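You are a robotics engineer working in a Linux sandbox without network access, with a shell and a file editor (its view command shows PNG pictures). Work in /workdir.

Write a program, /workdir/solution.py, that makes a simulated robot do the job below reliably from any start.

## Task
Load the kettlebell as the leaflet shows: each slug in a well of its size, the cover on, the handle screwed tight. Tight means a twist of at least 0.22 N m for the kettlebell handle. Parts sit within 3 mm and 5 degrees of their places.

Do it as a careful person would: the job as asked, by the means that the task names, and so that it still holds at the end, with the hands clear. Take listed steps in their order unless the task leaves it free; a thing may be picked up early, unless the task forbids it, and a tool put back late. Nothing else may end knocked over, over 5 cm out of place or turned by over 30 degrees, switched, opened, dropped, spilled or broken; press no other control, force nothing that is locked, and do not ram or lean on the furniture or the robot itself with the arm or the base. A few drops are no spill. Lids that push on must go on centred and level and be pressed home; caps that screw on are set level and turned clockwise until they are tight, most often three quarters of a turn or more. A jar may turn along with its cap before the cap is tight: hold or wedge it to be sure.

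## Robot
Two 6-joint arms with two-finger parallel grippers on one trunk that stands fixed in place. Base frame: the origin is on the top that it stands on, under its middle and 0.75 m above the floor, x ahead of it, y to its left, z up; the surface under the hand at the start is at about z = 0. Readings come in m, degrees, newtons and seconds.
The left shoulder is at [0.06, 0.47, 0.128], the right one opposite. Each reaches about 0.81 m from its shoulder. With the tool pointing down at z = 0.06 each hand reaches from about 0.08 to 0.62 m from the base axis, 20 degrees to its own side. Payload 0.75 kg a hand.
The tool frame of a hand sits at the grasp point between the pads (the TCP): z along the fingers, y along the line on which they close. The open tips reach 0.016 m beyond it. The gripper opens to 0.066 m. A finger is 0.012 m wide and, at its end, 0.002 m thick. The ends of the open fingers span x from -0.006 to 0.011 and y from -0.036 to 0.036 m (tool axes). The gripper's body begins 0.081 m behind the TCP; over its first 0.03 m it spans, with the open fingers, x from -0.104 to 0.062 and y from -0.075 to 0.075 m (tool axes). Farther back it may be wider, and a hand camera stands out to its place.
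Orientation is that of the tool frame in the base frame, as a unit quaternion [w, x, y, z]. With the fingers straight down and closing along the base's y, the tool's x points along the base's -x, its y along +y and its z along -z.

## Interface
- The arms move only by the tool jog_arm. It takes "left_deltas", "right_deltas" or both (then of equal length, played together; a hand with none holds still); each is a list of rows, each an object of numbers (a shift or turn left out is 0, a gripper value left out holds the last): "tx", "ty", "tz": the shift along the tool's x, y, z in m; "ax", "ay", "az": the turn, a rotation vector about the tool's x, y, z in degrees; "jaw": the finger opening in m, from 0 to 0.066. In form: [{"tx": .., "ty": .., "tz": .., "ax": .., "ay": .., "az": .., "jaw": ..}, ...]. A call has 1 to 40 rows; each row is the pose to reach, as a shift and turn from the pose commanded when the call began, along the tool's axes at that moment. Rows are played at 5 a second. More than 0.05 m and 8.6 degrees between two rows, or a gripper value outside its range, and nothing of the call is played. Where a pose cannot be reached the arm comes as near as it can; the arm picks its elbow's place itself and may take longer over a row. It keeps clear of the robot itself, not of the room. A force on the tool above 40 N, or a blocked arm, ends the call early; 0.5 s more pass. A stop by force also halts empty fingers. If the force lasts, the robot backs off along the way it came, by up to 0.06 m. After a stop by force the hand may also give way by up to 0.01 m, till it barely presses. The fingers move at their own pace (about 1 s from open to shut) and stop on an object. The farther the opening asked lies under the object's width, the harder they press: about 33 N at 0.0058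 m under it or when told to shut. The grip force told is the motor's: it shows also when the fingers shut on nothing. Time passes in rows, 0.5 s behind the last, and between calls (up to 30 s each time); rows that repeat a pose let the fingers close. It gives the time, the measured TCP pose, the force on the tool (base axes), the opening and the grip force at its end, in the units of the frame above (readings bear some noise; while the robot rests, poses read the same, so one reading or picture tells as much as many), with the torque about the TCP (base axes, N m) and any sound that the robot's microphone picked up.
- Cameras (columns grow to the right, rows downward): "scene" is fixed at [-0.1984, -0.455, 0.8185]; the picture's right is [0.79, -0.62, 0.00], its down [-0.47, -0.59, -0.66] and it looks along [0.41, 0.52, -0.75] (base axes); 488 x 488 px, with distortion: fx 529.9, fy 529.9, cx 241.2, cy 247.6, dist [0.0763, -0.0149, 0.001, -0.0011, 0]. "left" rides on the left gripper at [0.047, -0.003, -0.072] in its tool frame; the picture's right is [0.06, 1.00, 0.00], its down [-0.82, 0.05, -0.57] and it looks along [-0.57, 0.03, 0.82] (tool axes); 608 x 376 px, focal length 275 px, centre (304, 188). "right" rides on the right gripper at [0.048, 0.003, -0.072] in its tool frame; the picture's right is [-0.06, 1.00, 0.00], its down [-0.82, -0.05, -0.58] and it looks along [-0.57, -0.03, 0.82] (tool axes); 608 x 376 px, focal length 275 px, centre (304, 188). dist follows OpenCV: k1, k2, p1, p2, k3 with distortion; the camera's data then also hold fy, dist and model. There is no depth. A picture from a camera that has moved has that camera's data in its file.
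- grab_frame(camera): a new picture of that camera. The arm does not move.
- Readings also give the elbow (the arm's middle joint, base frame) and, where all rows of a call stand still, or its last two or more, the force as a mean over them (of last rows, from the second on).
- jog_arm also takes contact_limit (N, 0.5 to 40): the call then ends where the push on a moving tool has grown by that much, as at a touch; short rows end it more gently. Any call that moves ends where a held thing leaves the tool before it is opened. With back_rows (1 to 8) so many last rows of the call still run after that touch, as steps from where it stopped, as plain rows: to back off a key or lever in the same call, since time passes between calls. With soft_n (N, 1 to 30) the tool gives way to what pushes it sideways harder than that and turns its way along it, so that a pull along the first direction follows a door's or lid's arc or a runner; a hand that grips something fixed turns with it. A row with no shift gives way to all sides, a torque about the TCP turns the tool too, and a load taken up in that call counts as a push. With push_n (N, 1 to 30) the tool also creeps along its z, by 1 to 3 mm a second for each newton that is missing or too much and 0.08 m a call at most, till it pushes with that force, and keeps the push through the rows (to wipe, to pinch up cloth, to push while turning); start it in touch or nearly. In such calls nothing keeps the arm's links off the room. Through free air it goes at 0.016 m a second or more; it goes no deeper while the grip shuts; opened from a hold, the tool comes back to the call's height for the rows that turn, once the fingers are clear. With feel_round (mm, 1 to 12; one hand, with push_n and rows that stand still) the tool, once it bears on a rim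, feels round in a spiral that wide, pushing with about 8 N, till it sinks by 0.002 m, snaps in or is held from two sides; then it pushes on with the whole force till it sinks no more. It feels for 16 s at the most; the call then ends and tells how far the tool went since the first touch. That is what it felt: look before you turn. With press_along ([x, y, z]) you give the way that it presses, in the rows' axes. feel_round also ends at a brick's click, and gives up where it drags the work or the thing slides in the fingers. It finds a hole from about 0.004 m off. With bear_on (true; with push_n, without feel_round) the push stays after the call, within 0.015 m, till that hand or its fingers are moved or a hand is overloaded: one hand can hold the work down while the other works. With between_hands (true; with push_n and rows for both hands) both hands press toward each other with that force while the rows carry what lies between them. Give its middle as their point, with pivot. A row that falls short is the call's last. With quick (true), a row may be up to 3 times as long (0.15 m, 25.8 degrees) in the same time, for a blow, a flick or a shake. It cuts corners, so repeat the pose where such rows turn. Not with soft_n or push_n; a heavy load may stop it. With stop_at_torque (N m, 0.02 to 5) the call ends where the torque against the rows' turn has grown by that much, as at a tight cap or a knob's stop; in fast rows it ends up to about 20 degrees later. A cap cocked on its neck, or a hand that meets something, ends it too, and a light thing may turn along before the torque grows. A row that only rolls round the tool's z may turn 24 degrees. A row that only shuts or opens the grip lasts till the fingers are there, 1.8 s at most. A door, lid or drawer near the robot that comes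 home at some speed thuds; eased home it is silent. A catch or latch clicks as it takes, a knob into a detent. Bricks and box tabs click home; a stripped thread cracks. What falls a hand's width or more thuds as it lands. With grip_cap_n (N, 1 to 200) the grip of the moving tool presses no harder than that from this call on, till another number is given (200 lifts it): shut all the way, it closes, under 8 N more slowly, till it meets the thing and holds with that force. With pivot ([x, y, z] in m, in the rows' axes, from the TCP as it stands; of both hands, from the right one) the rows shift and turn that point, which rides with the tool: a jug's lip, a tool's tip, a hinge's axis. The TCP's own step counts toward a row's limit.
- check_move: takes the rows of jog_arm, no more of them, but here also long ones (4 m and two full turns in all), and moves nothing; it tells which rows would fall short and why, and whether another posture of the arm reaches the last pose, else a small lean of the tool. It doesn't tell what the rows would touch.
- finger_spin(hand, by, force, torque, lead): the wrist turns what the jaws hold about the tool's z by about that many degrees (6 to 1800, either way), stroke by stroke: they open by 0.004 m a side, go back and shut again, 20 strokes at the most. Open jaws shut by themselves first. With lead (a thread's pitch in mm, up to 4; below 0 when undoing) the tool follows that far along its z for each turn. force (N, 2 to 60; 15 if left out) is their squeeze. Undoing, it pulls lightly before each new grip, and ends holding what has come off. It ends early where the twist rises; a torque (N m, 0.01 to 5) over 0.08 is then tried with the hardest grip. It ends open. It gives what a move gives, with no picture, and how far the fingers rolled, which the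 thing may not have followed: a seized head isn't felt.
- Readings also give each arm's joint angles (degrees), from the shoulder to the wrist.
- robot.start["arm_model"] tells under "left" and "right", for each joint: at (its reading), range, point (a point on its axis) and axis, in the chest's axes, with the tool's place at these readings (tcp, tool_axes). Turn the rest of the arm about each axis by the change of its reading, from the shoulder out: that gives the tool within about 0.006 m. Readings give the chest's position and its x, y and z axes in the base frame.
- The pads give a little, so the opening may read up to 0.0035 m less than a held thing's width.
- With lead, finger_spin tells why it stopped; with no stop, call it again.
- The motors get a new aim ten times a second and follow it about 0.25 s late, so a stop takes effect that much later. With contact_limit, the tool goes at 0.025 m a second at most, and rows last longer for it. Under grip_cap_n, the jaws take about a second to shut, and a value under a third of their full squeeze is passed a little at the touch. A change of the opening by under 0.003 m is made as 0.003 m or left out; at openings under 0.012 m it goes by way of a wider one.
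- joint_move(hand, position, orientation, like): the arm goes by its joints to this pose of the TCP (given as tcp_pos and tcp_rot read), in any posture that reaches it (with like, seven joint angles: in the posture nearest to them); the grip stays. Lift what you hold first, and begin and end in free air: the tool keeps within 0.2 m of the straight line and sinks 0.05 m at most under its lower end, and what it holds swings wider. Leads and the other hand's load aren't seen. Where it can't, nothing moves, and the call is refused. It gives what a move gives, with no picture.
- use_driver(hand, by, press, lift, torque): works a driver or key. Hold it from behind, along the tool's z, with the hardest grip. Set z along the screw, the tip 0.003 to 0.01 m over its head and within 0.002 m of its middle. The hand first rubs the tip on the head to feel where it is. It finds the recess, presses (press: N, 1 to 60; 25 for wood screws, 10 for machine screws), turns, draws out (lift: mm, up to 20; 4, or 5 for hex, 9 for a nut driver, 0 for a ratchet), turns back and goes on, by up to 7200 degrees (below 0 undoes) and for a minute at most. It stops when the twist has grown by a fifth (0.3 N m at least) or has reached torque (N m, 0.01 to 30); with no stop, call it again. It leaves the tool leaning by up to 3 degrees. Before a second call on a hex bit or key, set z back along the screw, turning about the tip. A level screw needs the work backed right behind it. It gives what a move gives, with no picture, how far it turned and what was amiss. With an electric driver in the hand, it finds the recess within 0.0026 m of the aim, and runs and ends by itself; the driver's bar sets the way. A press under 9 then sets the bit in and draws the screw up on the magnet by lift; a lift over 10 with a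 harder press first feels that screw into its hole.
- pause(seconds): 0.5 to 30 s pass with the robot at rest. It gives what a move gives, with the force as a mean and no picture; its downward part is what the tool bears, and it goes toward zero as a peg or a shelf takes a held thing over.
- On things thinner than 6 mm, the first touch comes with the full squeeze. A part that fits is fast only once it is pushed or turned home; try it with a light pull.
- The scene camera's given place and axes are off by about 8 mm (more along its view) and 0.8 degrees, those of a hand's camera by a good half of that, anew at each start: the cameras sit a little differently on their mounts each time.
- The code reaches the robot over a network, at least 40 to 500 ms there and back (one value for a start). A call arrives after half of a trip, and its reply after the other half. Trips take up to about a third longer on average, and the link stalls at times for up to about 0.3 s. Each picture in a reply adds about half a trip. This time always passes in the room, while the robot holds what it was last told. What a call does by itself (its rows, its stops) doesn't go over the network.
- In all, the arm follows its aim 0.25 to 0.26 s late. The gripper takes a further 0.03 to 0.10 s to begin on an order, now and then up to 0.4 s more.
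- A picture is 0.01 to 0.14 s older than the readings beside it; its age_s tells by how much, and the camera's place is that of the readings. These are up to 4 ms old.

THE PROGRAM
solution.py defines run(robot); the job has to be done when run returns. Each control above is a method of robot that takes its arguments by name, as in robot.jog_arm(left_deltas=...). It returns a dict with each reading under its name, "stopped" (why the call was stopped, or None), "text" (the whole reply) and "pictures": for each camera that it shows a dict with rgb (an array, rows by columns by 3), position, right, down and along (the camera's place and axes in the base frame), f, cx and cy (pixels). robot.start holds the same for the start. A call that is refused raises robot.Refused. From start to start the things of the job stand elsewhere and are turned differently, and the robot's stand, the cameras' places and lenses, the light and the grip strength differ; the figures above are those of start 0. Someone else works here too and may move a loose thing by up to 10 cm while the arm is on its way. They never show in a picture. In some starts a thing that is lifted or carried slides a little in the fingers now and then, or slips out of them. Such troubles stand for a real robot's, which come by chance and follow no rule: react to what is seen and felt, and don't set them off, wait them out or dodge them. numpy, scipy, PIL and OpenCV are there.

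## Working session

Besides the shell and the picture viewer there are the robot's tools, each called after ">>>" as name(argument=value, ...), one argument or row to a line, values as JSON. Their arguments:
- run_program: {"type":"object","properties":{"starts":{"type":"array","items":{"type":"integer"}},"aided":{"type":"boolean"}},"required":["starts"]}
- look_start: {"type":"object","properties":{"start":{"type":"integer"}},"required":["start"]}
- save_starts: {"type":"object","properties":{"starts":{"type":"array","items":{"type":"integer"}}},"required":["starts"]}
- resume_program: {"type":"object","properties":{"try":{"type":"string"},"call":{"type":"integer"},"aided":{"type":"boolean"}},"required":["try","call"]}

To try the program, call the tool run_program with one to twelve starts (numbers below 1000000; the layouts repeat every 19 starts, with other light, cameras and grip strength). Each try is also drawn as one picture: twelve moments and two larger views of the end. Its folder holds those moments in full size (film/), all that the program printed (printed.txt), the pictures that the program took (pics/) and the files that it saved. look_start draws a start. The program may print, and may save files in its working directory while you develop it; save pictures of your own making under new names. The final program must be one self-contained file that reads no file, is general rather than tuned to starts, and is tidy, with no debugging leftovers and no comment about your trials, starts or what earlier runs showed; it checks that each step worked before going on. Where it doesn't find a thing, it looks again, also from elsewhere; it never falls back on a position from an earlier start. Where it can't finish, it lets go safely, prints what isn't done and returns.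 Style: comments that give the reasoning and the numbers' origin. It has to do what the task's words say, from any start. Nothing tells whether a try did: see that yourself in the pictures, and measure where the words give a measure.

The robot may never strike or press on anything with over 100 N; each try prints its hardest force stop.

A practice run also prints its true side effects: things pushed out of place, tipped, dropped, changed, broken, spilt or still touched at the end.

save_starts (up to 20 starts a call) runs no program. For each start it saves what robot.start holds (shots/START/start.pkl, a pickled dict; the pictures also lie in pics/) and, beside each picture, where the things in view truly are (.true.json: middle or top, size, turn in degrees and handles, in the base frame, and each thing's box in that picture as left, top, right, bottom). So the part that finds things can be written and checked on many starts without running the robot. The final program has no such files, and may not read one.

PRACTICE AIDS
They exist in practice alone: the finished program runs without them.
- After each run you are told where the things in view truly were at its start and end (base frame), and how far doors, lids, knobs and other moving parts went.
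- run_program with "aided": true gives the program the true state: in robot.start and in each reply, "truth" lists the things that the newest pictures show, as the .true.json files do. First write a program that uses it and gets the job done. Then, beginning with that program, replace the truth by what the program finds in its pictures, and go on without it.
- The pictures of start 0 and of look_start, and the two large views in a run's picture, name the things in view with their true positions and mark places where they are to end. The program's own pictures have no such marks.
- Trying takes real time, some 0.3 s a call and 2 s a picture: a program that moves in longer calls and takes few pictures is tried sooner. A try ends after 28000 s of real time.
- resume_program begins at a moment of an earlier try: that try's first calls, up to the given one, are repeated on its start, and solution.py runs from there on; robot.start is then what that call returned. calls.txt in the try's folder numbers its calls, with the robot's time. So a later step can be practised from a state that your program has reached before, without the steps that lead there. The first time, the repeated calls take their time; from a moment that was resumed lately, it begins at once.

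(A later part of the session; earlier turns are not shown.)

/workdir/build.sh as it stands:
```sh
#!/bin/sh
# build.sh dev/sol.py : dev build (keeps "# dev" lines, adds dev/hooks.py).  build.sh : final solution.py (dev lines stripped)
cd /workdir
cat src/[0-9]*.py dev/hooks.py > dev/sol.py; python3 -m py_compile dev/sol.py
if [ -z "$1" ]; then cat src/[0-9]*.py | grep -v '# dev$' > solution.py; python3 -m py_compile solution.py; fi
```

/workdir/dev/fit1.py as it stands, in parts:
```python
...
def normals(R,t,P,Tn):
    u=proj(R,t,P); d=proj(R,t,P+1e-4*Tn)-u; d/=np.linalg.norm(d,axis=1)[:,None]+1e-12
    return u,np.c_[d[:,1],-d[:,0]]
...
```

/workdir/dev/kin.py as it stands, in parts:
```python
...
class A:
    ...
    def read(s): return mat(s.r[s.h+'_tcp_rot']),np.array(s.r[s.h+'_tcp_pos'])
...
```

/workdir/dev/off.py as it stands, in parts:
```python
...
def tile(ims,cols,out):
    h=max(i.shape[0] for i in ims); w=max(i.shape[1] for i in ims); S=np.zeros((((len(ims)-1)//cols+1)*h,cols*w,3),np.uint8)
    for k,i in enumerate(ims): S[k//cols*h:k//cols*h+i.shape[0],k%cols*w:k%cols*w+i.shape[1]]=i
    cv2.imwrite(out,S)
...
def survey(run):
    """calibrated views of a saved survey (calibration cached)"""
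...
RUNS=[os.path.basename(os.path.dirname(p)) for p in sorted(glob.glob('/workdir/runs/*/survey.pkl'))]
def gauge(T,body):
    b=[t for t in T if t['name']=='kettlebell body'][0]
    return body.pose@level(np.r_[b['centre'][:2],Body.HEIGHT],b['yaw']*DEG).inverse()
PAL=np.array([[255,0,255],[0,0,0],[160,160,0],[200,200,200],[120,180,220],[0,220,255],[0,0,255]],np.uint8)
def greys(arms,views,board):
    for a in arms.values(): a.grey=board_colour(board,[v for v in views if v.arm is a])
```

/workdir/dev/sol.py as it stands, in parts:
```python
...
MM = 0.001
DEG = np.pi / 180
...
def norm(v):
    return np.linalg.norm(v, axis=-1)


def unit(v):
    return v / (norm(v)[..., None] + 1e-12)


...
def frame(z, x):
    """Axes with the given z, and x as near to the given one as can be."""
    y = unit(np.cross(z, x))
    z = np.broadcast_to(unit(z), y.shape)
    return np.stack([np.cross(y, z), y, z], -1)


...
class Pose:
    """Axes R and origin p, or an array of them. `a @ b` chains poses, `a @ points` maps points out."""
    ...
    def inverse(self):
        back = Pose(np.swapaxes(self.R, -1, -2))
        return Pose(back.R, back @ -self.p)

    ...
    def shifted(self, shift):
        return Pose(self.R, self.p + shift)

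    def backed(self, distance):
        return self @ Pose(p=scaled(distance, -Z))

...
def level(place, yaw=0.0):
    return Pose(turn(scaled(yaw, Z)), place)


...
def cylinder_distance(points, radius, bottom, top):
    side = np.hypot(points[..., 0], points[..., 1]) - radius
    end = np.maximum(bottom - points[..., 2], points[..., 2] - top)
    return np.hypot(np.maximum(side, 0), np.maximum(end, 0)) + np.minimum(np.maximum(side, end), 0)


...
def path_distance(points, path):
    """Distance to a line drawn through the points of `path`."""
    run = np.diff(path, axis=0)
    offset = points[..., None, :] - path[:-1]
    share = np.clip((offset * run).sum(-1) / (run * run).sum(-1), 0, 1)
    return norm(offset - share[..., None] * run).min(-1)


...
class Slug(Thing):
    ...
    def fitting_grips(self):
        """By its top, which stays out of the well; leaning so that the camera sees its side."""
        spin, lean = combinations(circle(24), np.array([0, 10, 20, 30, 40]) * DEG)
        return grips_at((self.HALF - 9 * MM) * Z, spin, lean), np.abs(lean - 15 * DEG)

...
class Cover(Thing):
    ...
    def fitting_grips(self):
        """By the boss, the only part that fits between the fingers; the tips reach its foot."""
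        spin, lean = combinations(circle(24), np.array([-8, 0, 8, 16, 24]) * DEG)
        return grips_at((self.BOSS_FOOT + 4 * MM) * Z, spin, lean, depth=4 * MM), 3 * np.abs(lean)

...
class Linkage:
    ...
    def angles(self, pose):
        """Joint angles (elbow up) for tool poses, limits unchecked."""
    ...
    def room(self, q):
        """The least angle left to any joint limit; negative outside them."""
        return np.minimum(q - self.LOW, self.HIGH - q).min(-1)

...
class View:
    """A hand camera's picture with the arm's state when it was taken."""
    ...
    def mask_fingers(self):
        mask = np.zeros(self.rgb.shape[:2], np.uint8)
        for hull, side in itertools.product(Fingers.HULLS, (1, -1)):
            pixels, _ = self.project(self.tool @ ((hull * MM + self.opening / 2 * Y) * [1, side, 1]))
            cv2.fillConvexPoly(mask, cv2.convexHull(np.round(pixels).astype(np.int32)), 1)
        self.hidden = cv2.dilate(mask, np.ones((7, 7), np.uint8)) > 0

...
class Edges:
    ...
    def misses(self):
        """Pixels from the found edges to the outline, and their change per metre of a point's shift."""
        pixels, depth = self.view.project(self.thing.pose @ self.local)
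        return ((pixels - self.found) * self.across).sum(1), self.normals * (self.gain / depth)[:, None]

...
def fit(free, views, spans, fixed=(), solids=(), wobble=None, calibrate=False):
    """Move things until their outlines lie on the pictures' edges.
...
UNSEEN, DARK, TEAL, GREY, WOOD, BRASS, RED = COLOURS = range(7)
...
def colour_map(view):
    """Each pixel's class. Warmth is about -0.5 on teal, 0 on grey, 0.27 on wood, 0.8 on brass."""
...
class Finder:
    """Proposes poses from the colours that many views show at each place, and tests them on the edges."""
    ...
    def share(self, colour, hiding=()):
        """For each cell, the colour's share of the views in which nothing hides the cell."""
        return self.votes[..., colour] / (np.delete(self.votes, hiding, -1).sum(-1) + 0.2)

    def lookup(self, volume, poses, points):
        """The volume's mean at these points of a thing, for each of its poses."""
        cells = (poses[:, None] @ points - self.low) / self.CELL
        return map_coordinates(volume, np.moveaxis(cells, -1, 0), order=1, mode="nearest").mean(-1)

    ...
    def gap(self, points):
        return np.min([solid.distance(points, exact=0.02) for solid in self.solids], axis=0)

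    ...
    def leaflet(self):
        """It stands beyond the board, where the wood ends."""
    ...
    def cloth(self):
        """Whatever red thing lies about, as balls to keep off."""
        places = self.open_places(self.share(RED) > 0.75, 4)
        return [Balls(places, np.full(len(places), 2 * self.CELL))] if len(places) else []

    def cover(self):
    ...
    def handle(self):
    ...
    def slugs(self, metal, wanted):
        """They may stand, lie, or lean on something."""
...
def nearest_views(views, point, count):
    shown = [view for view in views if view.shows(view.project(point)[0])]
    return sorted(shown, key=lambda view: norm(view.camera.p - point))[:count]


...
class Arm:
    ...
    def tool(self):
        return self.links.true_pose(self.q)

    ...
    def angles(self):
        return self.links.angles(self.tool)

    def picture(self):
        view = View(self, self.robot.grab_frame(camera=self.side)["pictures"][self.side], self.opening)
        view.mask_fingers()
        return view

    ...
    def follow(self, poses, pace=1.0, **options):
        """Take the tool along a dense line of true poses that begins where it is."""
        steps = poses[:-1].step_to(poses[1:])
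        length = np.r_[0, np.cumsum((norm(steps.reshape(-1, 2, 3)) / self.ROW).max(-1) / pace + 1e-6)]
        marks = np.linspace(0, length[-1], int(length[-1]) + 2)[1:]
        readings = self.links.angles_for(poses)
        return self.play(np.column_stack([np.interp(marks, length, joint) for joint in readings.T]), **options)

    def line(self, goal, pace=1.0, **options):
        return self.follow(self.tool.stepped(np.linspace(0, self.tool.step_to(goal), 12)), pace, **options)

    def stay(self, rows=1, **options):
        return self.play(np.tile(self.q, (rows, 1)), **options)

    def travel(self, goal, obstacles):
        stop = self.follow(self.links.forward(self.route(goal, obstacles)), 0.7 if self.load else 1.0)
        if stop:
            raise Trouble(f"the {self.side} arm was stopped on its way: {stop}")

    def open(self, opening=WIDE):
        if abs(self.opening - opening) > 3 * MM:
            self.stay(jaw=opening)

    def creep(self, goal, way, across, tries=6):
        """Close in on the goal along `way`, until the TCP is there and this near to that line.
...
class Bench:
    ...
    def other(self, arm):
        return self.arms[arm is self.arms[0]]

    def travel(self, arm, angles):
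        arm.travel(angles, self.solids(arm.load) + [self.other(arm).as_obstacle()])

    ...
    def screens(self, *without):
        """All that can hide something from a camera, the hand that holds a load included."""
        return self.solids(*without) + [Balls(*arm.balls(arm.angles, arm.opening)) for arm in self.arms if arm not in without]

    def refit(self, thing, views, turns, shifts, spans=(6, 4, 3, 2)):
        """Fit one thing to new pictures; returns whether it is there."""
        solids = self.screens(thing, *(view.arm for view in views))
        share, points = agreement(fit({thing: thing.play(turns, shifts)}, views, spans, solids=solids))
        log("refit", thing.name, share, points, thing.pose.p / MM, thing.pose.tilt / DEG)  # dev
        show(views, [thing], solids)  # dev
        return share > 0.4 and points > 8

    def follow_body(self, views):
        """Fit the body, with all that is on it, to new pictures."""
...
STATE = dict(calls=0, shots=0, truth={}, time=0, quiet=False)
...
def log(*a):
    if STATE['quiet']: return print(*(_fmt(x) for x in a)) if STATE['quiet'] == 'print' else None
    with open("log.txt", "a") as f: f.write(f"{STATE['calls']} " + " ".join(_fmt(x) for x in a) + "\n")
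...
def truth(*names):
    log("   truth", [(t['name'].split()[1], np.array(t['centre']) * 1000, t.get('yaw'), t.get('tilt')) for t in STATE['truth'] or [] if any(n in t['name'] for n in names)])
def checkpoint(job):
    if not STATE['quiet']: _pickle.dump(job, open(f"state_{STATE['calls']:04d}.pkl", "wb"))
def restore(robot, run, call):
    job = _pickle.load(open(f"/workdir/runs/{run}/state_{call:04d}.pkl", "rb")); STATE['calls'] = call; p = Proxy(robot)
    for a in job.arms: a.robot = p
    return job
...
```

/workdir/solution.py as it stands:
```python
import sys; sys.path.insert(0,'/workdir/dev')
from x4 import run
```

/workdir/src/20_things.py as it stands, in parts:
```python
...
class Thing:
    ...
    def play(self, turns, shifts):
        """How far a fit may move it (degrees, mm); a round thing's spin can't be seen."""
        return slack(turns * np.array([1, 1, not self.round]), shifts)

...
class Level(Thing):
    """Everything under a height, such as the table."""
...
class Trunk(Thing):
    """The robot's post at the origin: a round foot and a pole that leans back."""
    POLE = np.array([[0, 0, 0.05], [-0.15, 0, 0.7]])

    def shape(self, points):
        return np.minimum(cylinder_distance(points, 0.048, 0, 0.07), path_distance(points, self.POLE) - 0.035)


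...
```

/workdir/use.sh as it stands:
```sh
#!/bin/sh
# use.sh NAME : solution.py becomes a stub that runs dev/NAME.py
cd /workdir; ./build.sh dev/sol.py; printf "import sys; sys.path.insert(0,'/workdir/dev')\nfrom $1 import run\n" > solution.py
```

View /workdir/v/a.jpg

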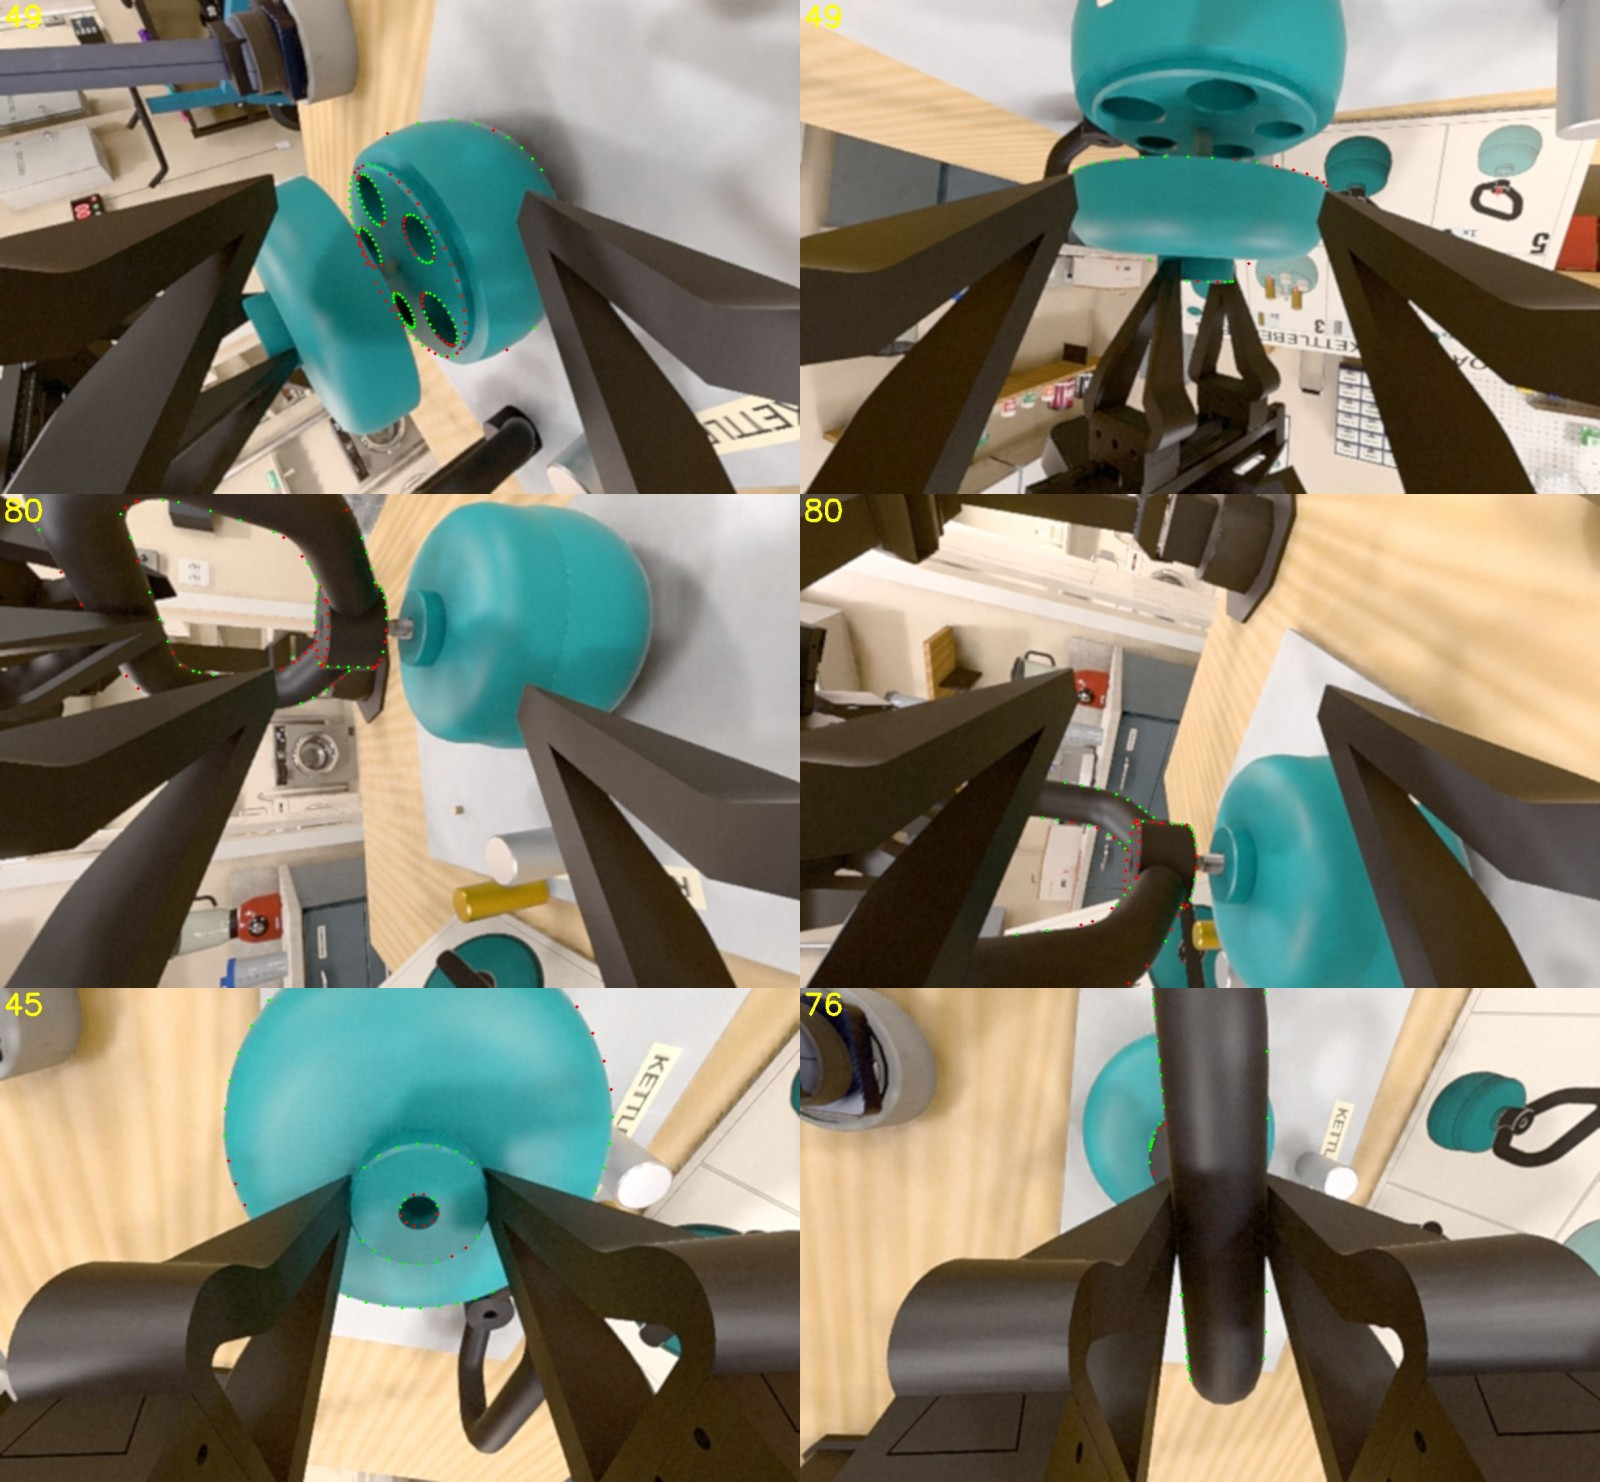

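```bash
cd /workdir && cat > dev/x5.py <<'EOF'
from sol import *
def plan_stroke(B,handle):
    sweeps=np.arange(0,331,10)*DEG; grips,costs=handle.fitting_grips(); best=(-np.inf,)
    for arm in B.arms:
        tools=handle.pose@level(0*Z,-sweeps)[None]@grips[:,None]
        q=arm.links.angles(tools); ok=arm.links.room(q)>0
        ok[:,1:]&=np.abs(np.diff(q,axis=1)).max(-1)<30*DEG; ok=np.minimum.accumulate(ok,1)
        out=arm.links.room(arm.links.angles(tools.backed(0.04)))>-8*DEG
        merit=np.where(ok&out&out[:,:1],sweeps-2*costs[:,None],-np.inf); g,k=np.unravel_index(merit.argmax(),merit.shape)
        if merit.max()>best[0]: best=(merit.max(),arm,grips[g],sweeps[k])
    log('stroke',best[1].side,180-best[2].tilt/DEG,best[3]/DEG); return best[1:]
def run(robot):
    B=restore(robot,'010_start17',87); arm=B.arms[1]; o=B.arms[0]; h=arm.load
    arm.line(arm.tool.shifted(-4*MM*Z),0.2)
    for stroke in range(4):
        arm.stay(2,jaw=0.066); arm.load=None; arm.line(arm.tool.backed(0.04),0.4)
        h.pose=Pose(frame(Z,h.pose.R[:,0]),np.r_[B.body.pose.p[:2],h.pose.p[2]]); B.refit(h,[o.picture()],np.array([0.5,0.5,4]),2,(10,6,4,2)); truth('handle','body'); checkpoint(B)
        B.arms=[arm]; _,grip,sweep=plan_stroke(B,h); B.arms=[o,arm]
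        t=h.pose@grip; B.travel(arm,arm.links.angles(t.backed(0.04))); arm.creep(t,t.axis,1.5*MM); arm.stay(jaw=0)
        arm.load,arm.grip=h,arm.tool.inverse()@h.pose; c=Pose(p=h.pose.p); t=arm.tool
        for k in range(int(sweep/(30*DEG))):
            arm.follow((c@level(0*Z,-np.linspace(k,k+1,12)*30*DEG)@c.inverse()@t).shifted(-0.7*MM*Z),0.7)
            log('turn',k,'yaw',np.arctan2(h.pose.R[1,0],h.pose.R[0,0])/DEG,(h.pose.p-B.body.pose.p)/MM,arm.force,arm.torque,'tz',arm.torque@arm.read.axis,arm.opening/MM)
            if k%2==1: o.picture(); truth('handle','body')
            checkpoint(B)
            if arm.torque@arm.read.axis>0.5: o.picture(); truth('handle','body'); return
EOF
./use.sh x5
```

```text
(no output)
```

>>> resume_program(
  try="010_start17",
  call=87,
  aided=true,
)

```text
start 17: the program ran to its end; ended at 316 s after 54 calls; force stops 0; side effects: bell handle is still touched; picture: runs/011_start17/film.png
truly, at the start (base frame, m): kettlebell body middle [0.246, -0.015, 0.075], turned -94.0 degrees; thick steel slug middle [0.17, 0.18, 0.046], turned -120.0 degrees; thin brass slug middle [0.256, 0.235, 0.046], turned -81.0 degrees; thick steel slug middle [0.324, 0.156, 0.046], turned -139.0 degrees; thick steel slug middle [0.374, -0.035, 0.046], turned -152.0 degrees; thin brass slug middle [0.407, -0.089, 0.046], turned -172.0 degrees; kettlebell cover middle [0.151, -0.182, 0.035], turned 35.0 degrees; kettlebell handle middle [0.345, -0.187, 0.074], turned -94.0 degrees; kettlebell board middle [0.286, -0.018, 0.011], turned -94.0 degrees; kettlebell leaflet middle [0.557, -0.003, 0.133], turned -98.0 degrees; red gym shorts middle [0.5, 0.458, 0.032], its own corners (two of the hem, then the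 upper outer ends) [[0.458, 0.471, 0.001], [0.456, 0.347, 0.002], [0.561, 0.334, 0.006], [0.598, 0.46, 0.002]], the middle of its top edge [0.521, 0.381, 0.001], 18% lying open
truly, at the end (base frame, m): kettlebell body middle [0.252, 0.004, 0.078], turned -172.0 degrees; thick steel slug middle [0.171, 0.18, 0.046], turned -120.0 degrees; thin brass slug middle [0.256, 0.235, 0.046], turned -81.0 degrees; thick steel slug middle [0.324, 0.156, 0.046], turned -139.0 degrees; thick steel slug middle [0.374, -0.035, 0.046], turned -152.0 degrees; thin brass slug middle [0.408, -0.089, 0.046], turned -172.0 degrees; kettlebell cover middle [0.253, 0.002, 0.106], turned -48.0 degrees; kettlebell handle middle [0.252, -0.004, 0.195], turned 109.0 degrees; kettlebell board middle [0.286, -0.018, 0.011], turned -94.0 degrees; kettlebell leaflet middle [0.557, -0.003, 0.133], turned -98.0 degrees
```

```bash
cd /workdir; grep -v creep runs/011*/log.txt | cut -c1-200
```

```text
91 refit handle 0.39 76 [247.6 -10.3 130.1] 0.49
91    truth [[body [247.0 -16.0 75.0] -95.0 0] [handle [247.0 -16.0 194.0] -108.0 0]]
91 stroke right 13.4 150.0
96 turn 0 yaw 43.7 [2.81 0.58 44.8] [7.00 9.70 3.50] [0.12 0.35 0.10] tz -0.043 20.3
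97 turn 1 yaw 13.1 [4.29 -2.70 45.1] [8.40 6.60 3.80] [-0.16 0.090 0.11] tz -0.099 20.3
98    truth [[body [246.0 -18.0 76.0] -98.0 1] [handle [244.0 -18.0 194.0] -168.0 1]]
99 turn 2 yaw -16.0 [-2.87 -1.35 46.9] [1.00 -8.80 -2.10] [-0.050 -0.16 0.10] tz -0.12 20.3
100 turn 3 yaw -46.1 [-3.63 0.58 47.2] [-0.30 -12.3 -1.70] [-0.020 -0.34 0.060] tz -0.070 20.3
101    truth [[body [238.0 -20.0 78.0] -109.0 3] [handle [236.0 -13.0 196.0] 132.0 3]]
102 turn 4 yaw -75.9 [-4.25 2.75 47.3] [-1.70 -14.2 -5.80] [-0.15 -0.19 0.11] tz -0.12 20.3
105 refit handle 0.11 73 [248.5 -11.4 134.4] 0.064
105    truth [[body [231.0 -23.0 75.0] -118.0 0] [handle [231.0 -23.0 193.0] 101.0 0]]
105 stroke right 13.4 140.0
110 turn 0 yaw -103.2 [0.76 -2.16 48.8] [2.10 6.40 3.00] [-0.16 0.010 0.060] tz -0.045 23.4
111 turn 1 yaw -133.4 [-0.43 0.12 49.1] [0.50 4.50 1.60] [-0.34 0.040 0.000] tz -0.009 23.4
112    truth [[body [229.0 -14.0 77.0] -128.0 3] [handle [234.0 -12.0 195.0] 45.0 3]]
113 turn 2 yaw -163.5 [-2.43 1.56 49.0] [-5.30 -8.30 -2.70] [0.18 -0.15 0.11] tz -0.100 23.4
114 turn 3 yaw 167.0 [-3.02 2.67 48.8] [-4.80 -5.50 0.000] [-0.20 0.10 0.13] tz -0.17 23.4
115    truth [[body [231.0 0.000 77.0] -148.0 3] [handle [236.0 -2.00 195.0] -14.0 3]]
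118 refit handle 0.23 83 [250.1 -10.5 133.3] 0.24
118    truth [[body [228.0 1.00 75.0] -148.0 0] [handle [228.0 1.00 193.0] -14.0 0]]
118 stroke right 13.4 140.0
123 turn 0 yaw 138.6 [-1.08 -0.13 46.8] [3.20 7.20 3.30] [-0.080 -0.070 0.20] tz -0.20 23.6
124 turn 1 yaw 107.9 [-4.84 2.25 49.0] [0.20 5.00 4.00] [-0.17 0.58 0.12] tz 0.004 23.5
125    truth [[body [231.0 3.00 77.0] -147.0 2] [handle [234.0 7.00 194.0] -70.0 2]]
126 turn 2 yaw 78.0 [-3.39 2.54 50.4] [-6.10 -8.80 -4.00] [0.23 0.32 0.090] tz -0.007 23.3
127 turn 3 yaw 48.0 [1.23 2.79 52.0] [-6.10 -6.50 -4.70] [0.29 0.21 0.090] tz -0.012 23.4
128    truth [[body [238.0 1.00 81.0] -146.0 7] [handle [253.0 2.00 197.0] -131.0 7]]
131 refit handle 0.071 70 [246.3 -11.1 135.3] 0.25
131    truth [[body [231.0 0.000 75.0] -146.0 0] [handle [231.0 0.000 192.0] -132.0 0]]
131 stroke right 12.0 140.0
136 turn 0 yaw 18.4 [-4.13 -0.009 49.7] [2.00 9.80 4.00] [-0.17 0.10 0.090] tz -0.054 23.3
137 turn 1 yaw -11.7 [-5.95 0.69 49.8] [-0.70 10.4 4.00] [-0.45 0.22 0.080] tz -0.052 23.3
138    truth [[body [235.0 1.00 76.0] -151.0 2] [handle [237.0 -2.00 193.0] 169.0 2]]
139 turn 2 yaw -42.3 [-2.94 -0.91 51.4] [-4.90 -4.50 -2.50] [0.20 0.24 0.040] tz 0.018 23.4
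140 turn 3 yaw -72.0 [0.14 1.05 51.6] [-3.50 -4.20 -0.90] [0.41 0.12 0.080] tz 0.001 23.4
141    truth [[body [252.0 4.00 78.0] -172.0 4] [handle [252.0 -4.00 195.0] 109.0 4]]
```

```bash
cd /workdir/dev && cat >> off.py <<'EOF'
STATE['quiet']=True
def records(run):
    out=[]
    with open(glob.glob(f'/workdir/runs/{run}/rec.pkl')[0],'rb') as f:
        while True:
            try: out.append(pickle.load(f))
            except EOFError: return out
def state(run,call): return pickle.load(open(glob.glob(f'/workdir/runs/{run}/state_{call:04d}.pkl')[0],'rb'))
def rec_views(run,arms,mask=True):
    V={}
    for c,name,k,r in records(run):
        if name=='grab_frame' and k['camera']!='scene':
            a=[a for a in arms if a.side==k['camera']][0]; v=View(a,r['pictures'][a.side],r[a.side+'_opening']); v.truth=r.get('truth'); v.reply=r; V[c]=v
            if mask: v.mask_fingers()
    return V
def to_survey(run):
    """write survey.pkl from a recorded run so that survey(run) works"""
    R=records(run); log=[dict(hand=k['camera'],pic=r['pictures'][k['camera']],opening=r[k['camera']+'_opening'],truth=r.get('truth')) for c,n,k,r in R if n=='grab_frame'][:16]
    pickle.dump((R[0][3],log,{}),open(f'/workdir/runs/{run}/survey.pkl','wb'))
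EOF
cat t4.py t5.py par.sh; OMP_NUM_THREADS=1 python3 -c "
from off import *
for r in ('010_start9','010_start16','010_start17'): to_survey(r); survey(r)"
```

```text
from off import *
Finder.ENOUGH=0.25
for r in (sys.argv[1:] or RUNS):
    arms,views,T,body,board=survey(r); G=gauge(T,body); t0=time.time()
    for a in arms.values(): a.grey=board_colour(board,[v for v in views if v.arm is a])
    F=Finder(views,board,[Level(0),board,body,Trunk(Pose())]); ts=[time.time()-t0]
    lf=F.leaflet(); t=[t for t in T if 'leaflet' in t['name']][0]; cl=F.cloth()
    found=[]
    for f in (F.cover,F.handle,lambda:F.slugs('brass',3),lambda:F.slugs('steel',4)): found+=f(); ts.append(time.time()-t0)
    s=''
    for x in found:
        c=x.pose@np.array([0,0,{'cover':.023,'handle':.062}.get(x.name,0)]); t=min([t for t in T if x.name in t['name']],key=lambda t:norm(G@np.array(t['centre'])-c))
        s+=f" {x.name[:3]} m{x.merit:.2f} d{norm(G@np.array(t['centre'])-c)/MM:.1f} t{x.pose.tilt/DEG:.0f}/{t['tilt']} |"
    print(r[4:],s,np.round(ts),flush=True)
from off import *
ims=[]
for r,what in [a.split(':') for a in sys.argv[1:]]:
    arms,views,T,body,board=survey('*_start'+r); greys(arms,views,board); G=gauge(T,body)
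    F=Finder(views,board,[Level(0),board,body,Trunk(Pose())]); F.leaflet(); F.cover()
    if what!='handle': F.handle()
    if what=='steel': F.slugs('brass',2)
    keep=[]; take=F.take; S=list(F.solids); F.take=lambda res,n:(keep.extend(res),take(res,n))[1]
    got=F.handle() if what=='handle' else F.slugs(what,3)
    cen=lambda x:x.pose@np.array([0,0,{'cover':.023,'handle':.062}.get(x.name,0)])
    for t in T:
        c=G@np.array(t['centre'])
        if what in t['name'] and not any(norm(cen(x)-c)<.004 for x in got):
            near=sorted(keep,key=lambda k:norm(cen(k[1])-c))[:3]; print(r,t['centre'],t['tilt'],[(round(m,2),round(norm(cen(x)-c)/MM),round(x.pose.tilt/DEG)) for m,x in near])
            x=near[0][1]
            if norm(cen(x)-c)>.05: x.pose=Pose(p=c)
            ims+=[draw(v,[x],S,scale=1.4 if what=='handle' else 2.5,crop=260) for v in (nearest_views(views,c,6)*3)[:6]]
tile(ims,6,'/workdir/v/a.png')
#!/bin/bash
# par.sh script.py : runs it on all saved surveys, on two cores
cd /workdir; ./build.sh dev/sol.py; cd dev; export OMP_NUM_THREADS=1
R=($(ls -d ../runs/${2:-*}/survey.pkl | cut -d/ -f3)); n=$(( (${#R[@]}+1)/2 ))
python3 $1 ${R[@]:0:$n} > /tmp/a.txt 2>&1 & python3 $1 ${R[@]:$n} > /tmp/b.txt 2>&1; wait; cat /tmp/a.txt /tmp/b.txtTraceback (most recent call last):
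  File "<string>", line 3, in <module>
    for r in ('010_start9','010_start16','010_start17'): to_survey(r); survey(r)
                                                         ~~~~~~~~~^^^
  File "/workdir/dev/off.py", line 71, in to_survey
    R=records(run); log=[dict(hand=k['camera'],pic=r['pictures'][k['camera']],opening=r[k['camera']+'_opening'],truth=r.get('truth')) for c,n,k,r in R if n=='grab_frame'][:16]
                                                                                      ~^^^^^^^^^^^^^^^^^^^^^^^^
KeyError: 'left_opening'
```

```bash
cd /workdir/dev && python3 - <<'EOF'
s=open('off.py').read()
s=s.replace("""            try: out.append(pickle.load(f))
""","""            try:
                c,n,k,r=pickle.load(f); last={**(out[-1][3] if out else {}),**r}; out.append((c,n,k,last))
""")
open('off.py','w').write(s)
EOF
export OMP_NUM_THREADS=1; python3 -c "
from off import *
for r in ('010_start9','010_start16','010_start17'): to_survey(r); survey(r)"; python3 t5.py 9:handle
```

```text
010_start9 (np.float64(0.8455696202531645), 2765) (np.float64(0.7226107226107226), 1287)
010_start16 (np.float64(0.8631503920171062), 2806) (np.float64(0.7053264604810997), 1164)
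010_start17 (np.float64(0.8750897343862168), 2786) (np.float64(0.6745843230403801), 1263)
9 [0.297, -0.171, 0.074] 0 [(np.float64(0.07), 360, 100), (np.float64(0.1), 363, 103), (np.float64(0.11), 364, 117)]
```

View /workdir/v/a.png

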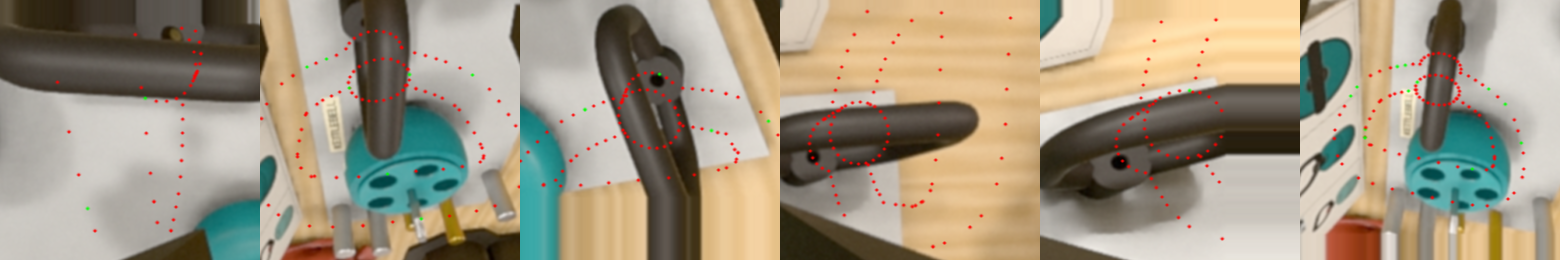

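```bash
cd /workdir/dev && export OMP_NUM_THREADS=1; cat > t7.py <<'EOF'
from off import *
arms,views,T,body,board=survey('010_start9'); greys(arms,views,board); G=gauge(T,body); print([a.grey for a in arms.values()])
F=Finder(views,board,[Level(0),board,body,Trunk(Pose())]); lf=F.leaflet(); c=F.cover()
p=G@np.array([[.297,-.171,z] for z in (.02,.028,.036,.044,.12)]); dark=F.share(DARK,[TEAL])
print(F.lookup(dark,Pose(p=p),np.zeros((1,3))),F.gap(p),lf.pose.p,lf.pose.R[:,0], c[0].pose.p)
tile([np.hstack([v.rgb[...,::-1].astype(np.uint8),PAL[colour_map(v)]])[::2,::2] for v in views[8:]],2,'/workdir/v/a.png')
EOF
python3 t7.py
```

```text
[array([143.78, 143.39, 134.9 ], dtype=float32), array([142.61, 146.59, 141.21], dtype=float32)]
[0.82 0.88 0.91 0.93 0.74] [-0.    0.01  0.01  0.02  0.1 ] [0.38 0.02 0.  ] [ 1.   0.1 -0. ] [ 0.12 -0.24  0.01]
```

View /workdir/v/a.png

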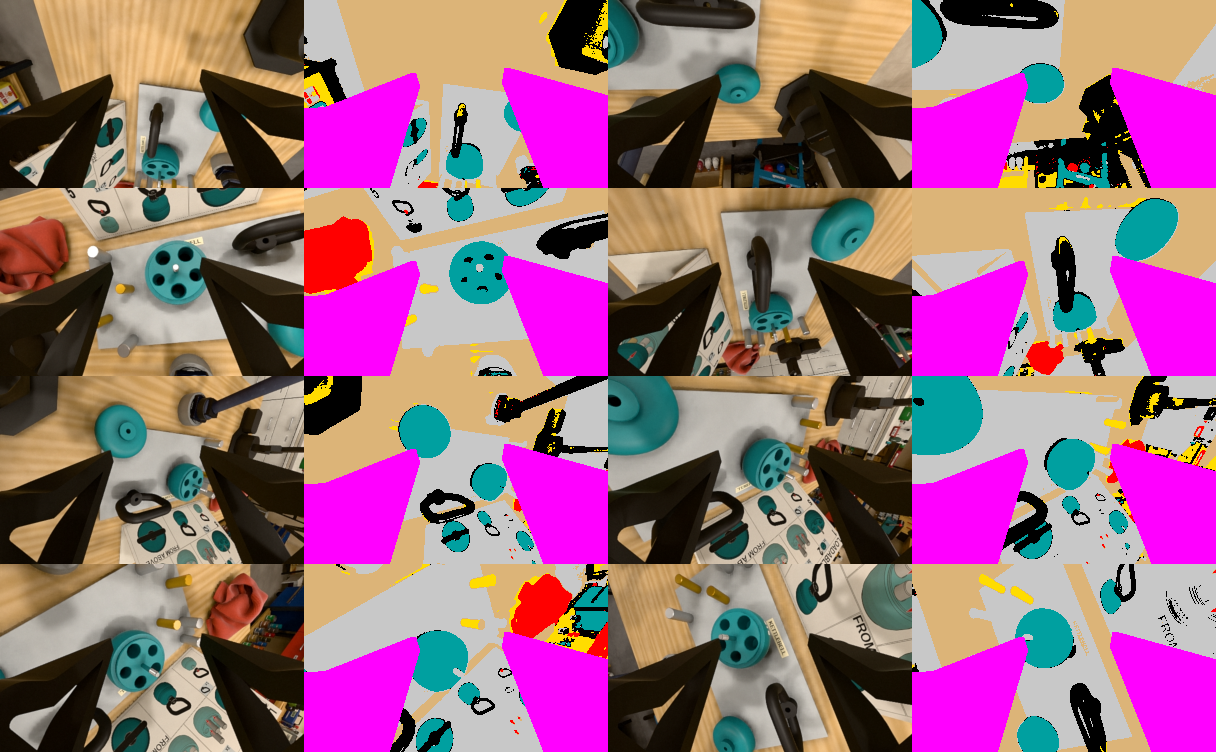

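```bash
cd /workdir && python3 - <<'EOF'
def sub(path, a, b, count=1):
    s=open(path).read(); assert a in s, (path,a); open(path,'w').write(s.replace(a,b,count))
sub('src/20_things.py','''    """The robot's post at the origin: a round foot and a pole that leans back."""
    POLE = np.array([[0, 0, 0.05], [-0.15, 0, 0.7]])

    def shape(self, points):
        return np.minimum(cylinder_distance(points, 0.048, 0, 0.07), path_distance(points, self.POLE) - 0.035)
''','''    """The robot's fixed parts: a round foot with a pole that leans back, and the arms' bases."""
    POLE = np.array([[0, 0, 0.05], [-0.15, 0, 0.7]])
    BASE = np.array([0.06, 0.47, 0])

    def shape(self, points):
        return np.minimum.reduce([cylinder_distance(points, 0.048, 0, 0.07), path_distance(points, self.POLE) - 0.035]
                                 + [cylinder_distance(points - self.BASE * [1, side, 1], 0.115, 0, 0.07) for side in (1, -1)])
''')
EOF
./build.sh dev/sol.py; cd dev; cat > collect.py <<'EOF'
from off import *
for r in sys.argv[1:]:
    arms,views,T,body,board=survey(r); greys(arms,views,board)
    F=Finder(views,board,[Level(0),board,body,Trunk(Pose())]); lf=F.leaflet(); cl=F.cloth()
    found=F.cover()+F.handle()+F.slugs('brass',2)+F.slugs('steel',3)
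    pickle.dump((found,lf,cl),open(f'/workdir/runs/{r}/found.pkl','wb')); print(r,len(found),[round(t.merit,2) for t in found])
EOF
./par.sh collect.py
cat > shape.py <<'EOF'
from off import *
def hats(P,rz):
    s=np.linspace(0,len(P)-1,400); Q=np.c_[np.interp(s,range(len(P)),P[:,0]),np.interp(s,range(len(P)),P[:,1])]; d=cdist(rz,Q); t=s[d.argmin(1)]
    return np.maximum(0,1-np.abs(t[:,None]-np.arange(len(P))))*(d.min(1)<0.3*MM)[:,None]
def feats(t,p,n):
    r=norm(p[:,:2]); z=p[:,2]; nr=(n[:,:2]*p[:,:2]).sum(1)/r; nz=n[:,2]; F={}
    def ring(name,R,H,zfree=True):
        m=(abs(r-R)<1e-5)&(abs(z-H)<1e-6); F[name+'_r']=m*nr
        if zfree: F[name+'_z']=m*nz
        return m
    if t.name=='cover':
        m=ring('foot',t.PROFILE[0,0],0,False); ring('bore',t.BORE,t.TOP); ring('boss',t.BOSS_RADIUS,t.TOP)
        for k,h in enumerate(hats(t.PROFILE,np.c_[r,z]).T): F[f'p{k}']=h*~m
    if t.name=='body':
        m=ring('lip',t.LIP,0); w=(abs(z)<1e-6)&~m; i=cdist(p,t.WELLS).argmin(1); nw=(unit(p-t.WELLS[i])*n).sum(1)
        F['small']=w*nw*(t.WELL_RADII[i]<.013); F['large']=w*nw*(t.WELL_RADII[i]>.013); F['stud']=1.*(r<.007)
        for k,h in enumerate(hats(t.PROFILE,np.c_[r,z]).T): F[f'p{k}']=h
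    if t.name=='handle':
        a=ring('lo',t.HUB_RADIUS,0,False); b=ring('hi',t.HUB_RADIUS,t.HUB_TOP); hub=abs(r-t.HUB_RADIUS)<1e-6; F['flank']=1.*hub*~a*~b
        s=np.linspace(0,len(t.HALF_LOOP)-1,400); Q=np.c_[np.interp(s,range(10),t.HALF_LOOP[:,0]),np.interp(s,range(10),t.HALF_LOOP[:,1])]
        c=p-t.TUBE*n; u=s[cdist(np.c_[abs(c[:,0]),c[:,2]],Q).argmin(1)]; H=np.maximum(0,1-np.abs(u[:,None]-np.arange(10)))*~hub[:,None]
        N=unit(np.gradient(t.HALF_LOOP,axis=0)[:,::-1]*[1,-1])
        for k in range(10): F[f'n{k}']=H[:,k]*(N[k,0]*np.sign(c[:,0])*n[:,0]+N[k,1]*nz)
        for k in range(10): F[f't{k}']=H[:,k]
    return F
data=collections.defaultdict(list)
for r in RUNS:
    arms,views,T,body,board=survey(r); found,lf,cl=pickle.load(open(f'/workdir/runs/{r}/found.pkl','rb')); S=[body,board,Level(0),*found]
    for t in [body]+found[:2]: data[t.name].append((t,nearest_views(views,t.pose.p,10),S))
for run,cs in (('010_start17',(49,80)),):
  for c in cs:
    B=state(run,c); V=rec_views(run,B.arms); vs=[V[c-2],V[c]]; B.follow_body(vs); a=[a for a in B.arms if a.load][0]; S=B.screens(B.other(a))
    for t in [B.body,a.load,*B.fitted]: data[t.name]+=3*[(t,vs,S)]
    if c==49: t=copy.copy(a.load); fit({t:t.play(3,3)},[V[45]],(8,4,2)); data['cover']+=3*[(t,[V[45]],[])]
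for name,L in data.items():
    M=0;b=0
    for t,vs,S in L:
        E=fit({t:t.play(np.array([0,0,2]) if name=='body' else 2,np.array([2,2,0]) if name=='body' else 2)},vs,(3,3),solids=S); A=[];Pz=[];y=[];W=[]
        for e in E:
            if not len(e.local): continue
            miss,pull=e.misses(); g=norm(pull); n=e.normals@t.pose.R; F=feats(t,e.local,n)
            A.append(np.array(list(F.values())).T*g[:,None]*MM); Pz.append(np.c_[np.cross(e.local,n)*DEG,n*MM]*g[:,None]); y.append(-miss); W.append((e.strength>4)/(0.5+miss**2))
        A,Pz,y,W=map(np.concatenate,(A,Pz,y,W)); J=np.c_[A,Pz]; H=J.T@(J*W[:,None]); g=J.T@(y*W); k=A.shape[1]
        Hp=np.linalg.inv(H[k:,k:]+np.diag([1e6,1e6,1,1,1,1e6] if name=='body' else [.3]*6)); M=M+H[:k,:k]-H[:k,k:]@Hp@H[k:,:k]; b=b+g[:k]-H[:k,k:]@Hp@g[k:]
    C=np.linalg.inv(M+np.eye(k)); print(name,' '.join(f"{n}:{x:+.2f}({s:.2f})" for n,x,s in zip(F,C@b,np.sqrt(np.diag(C)))))
EOF
OMP_NUM_THREADS=1 python3 shape.py
```

```text
008_start20 7 [np.float64(0.89), np.float64(0.73), np.float64(0.77), np.float64(0.58), np.float64(0.77), np.float64(0.75), np.float64(0.7)]
008_start23 7 [np.float64(0.85), np.float64(0.63), np.float64(0.84), np.float64(0.49), np.float64(0.76), np.float64(0.65), np.float64(0.57)]
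008_start24 7 [np.float64(0.79), np.float64(0.73), np.float64(0.8), np.float64(0.65), np.float64(0.75), np.float64(0.7), np.float64(0.54)]
008_start26 7 [np.float64(0.89), np.float64(0.68), np.float64(0.8), np.float64(0.68), np.float64(0.75), np.float64(0.74), np.float64(0.72)]
008_start30 7 [np.float64(0.86), np.float64(0.56), np.float64(0.66), np.float64(0.58), np.float64(0.82), np.float64(0.81), np.float64(0.73)]
008_start31 7 [np.float64(0.9), np.float64(0.66), np.float64(0.74), np.float64(0.71), np.float64(0.86), np.float64(0.81), np.float64(0.64)]
008_start32 7 [np.float64(0.89), np.float64(0.74), np.float64(0.81), np.float64(0.67), np.float64(0.85), np.float64(0.82), np.float64(0.71)]
008_start33 7 [np.float64(0.88), np.float64(0.74), np.float64(0.66), np.float64(0.57), np.float64(0.8), np.float64(0.8), np.float64(0.78)]
008_start34 7 [np.float64(0.87), np.float64(0.7), np.float64(0.7), np.float64(0.61), np.float64(0.88), np.float64(0.84), np.float64(0.79)]
008_start37 7 [np.float64(0.81), np.float64(0.69), np.float64(0.68), np.float64(0.65), np.float64(0.74), np.float64(0.74), np.float64(0.73)]
010_start16 7 [np.float64(0.93), np.float64(0.7), np.float64(0.85), np.float64(0.72), np.float64(0.88), np.float64(0.85), np.float64(0.77)]
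010_start17 7 [np.float64(0.9), np.float64(0.76), np.float64(0.79), np.float64(0.72), np.float64(0.89), np.float64(0.81), np.float64(0.73)]
010_start9 7 [np.float64(0.84), np.float64(0.71), np.float64(0.67), np.float64(0.65), np.float64(0.8), np.float64(0.79), np.float64(0.71)]
body lip_r:-0.31(0.02) lip_z:-0.35(0.03) small:-0.01(0.01) large:+0.00(0.01) stud:-0.06(0.02) p0:-0.21(0.12) p1:-0.21(0.07) p2:+0.09(0.07) p3:-0.07(0.06) p4:-0.29(0.06) p5:-0.92(0.07) p6:-0.55(0.06) p7:-0.16(0.08)
cover foot_r:-0.13(0.03) bore_r:+0.01(0.03) bore_z:+0.18(0.07) boss_r:+0.02(0.02) boss_z:-0.39(0.07) p0:-0.19(0.19) p1:-0.30(0.10) p2:-0.04(0.06) p3:+0.07(0.05) p4:-0.07(0.06) p5:-0.18(0.11) p6:-1.09(0.56) p7:-0.09(0.41)
handle lo_r:+0.07(0.05) hi_r:+0.20(0.06) hi_z:+0.07(0.07) flank:+0.23(0.05) n0:+0.24(0.19) n1:-0.62(0.09) n2:+0.18(0.09) n3:+0.78(0.09) n4:-0.32(0.07) n5:+0.12(0.08) n6:-0.13(0.09) n7:+0.16(0.10) n8:+0.22(0.10) n9:-0.20(0.11) t0:-0.25(0.13) t1:-0.15(0.06) t2:-0.06(0.05) t3:-0.13(0.06) t4:-0.16(0.05) t5:-0.16(0.05) t6:-0.12(0.05) t7:-0.11(0.05) t8:-0.05(0.05) t9:-0.17(0.06)
```

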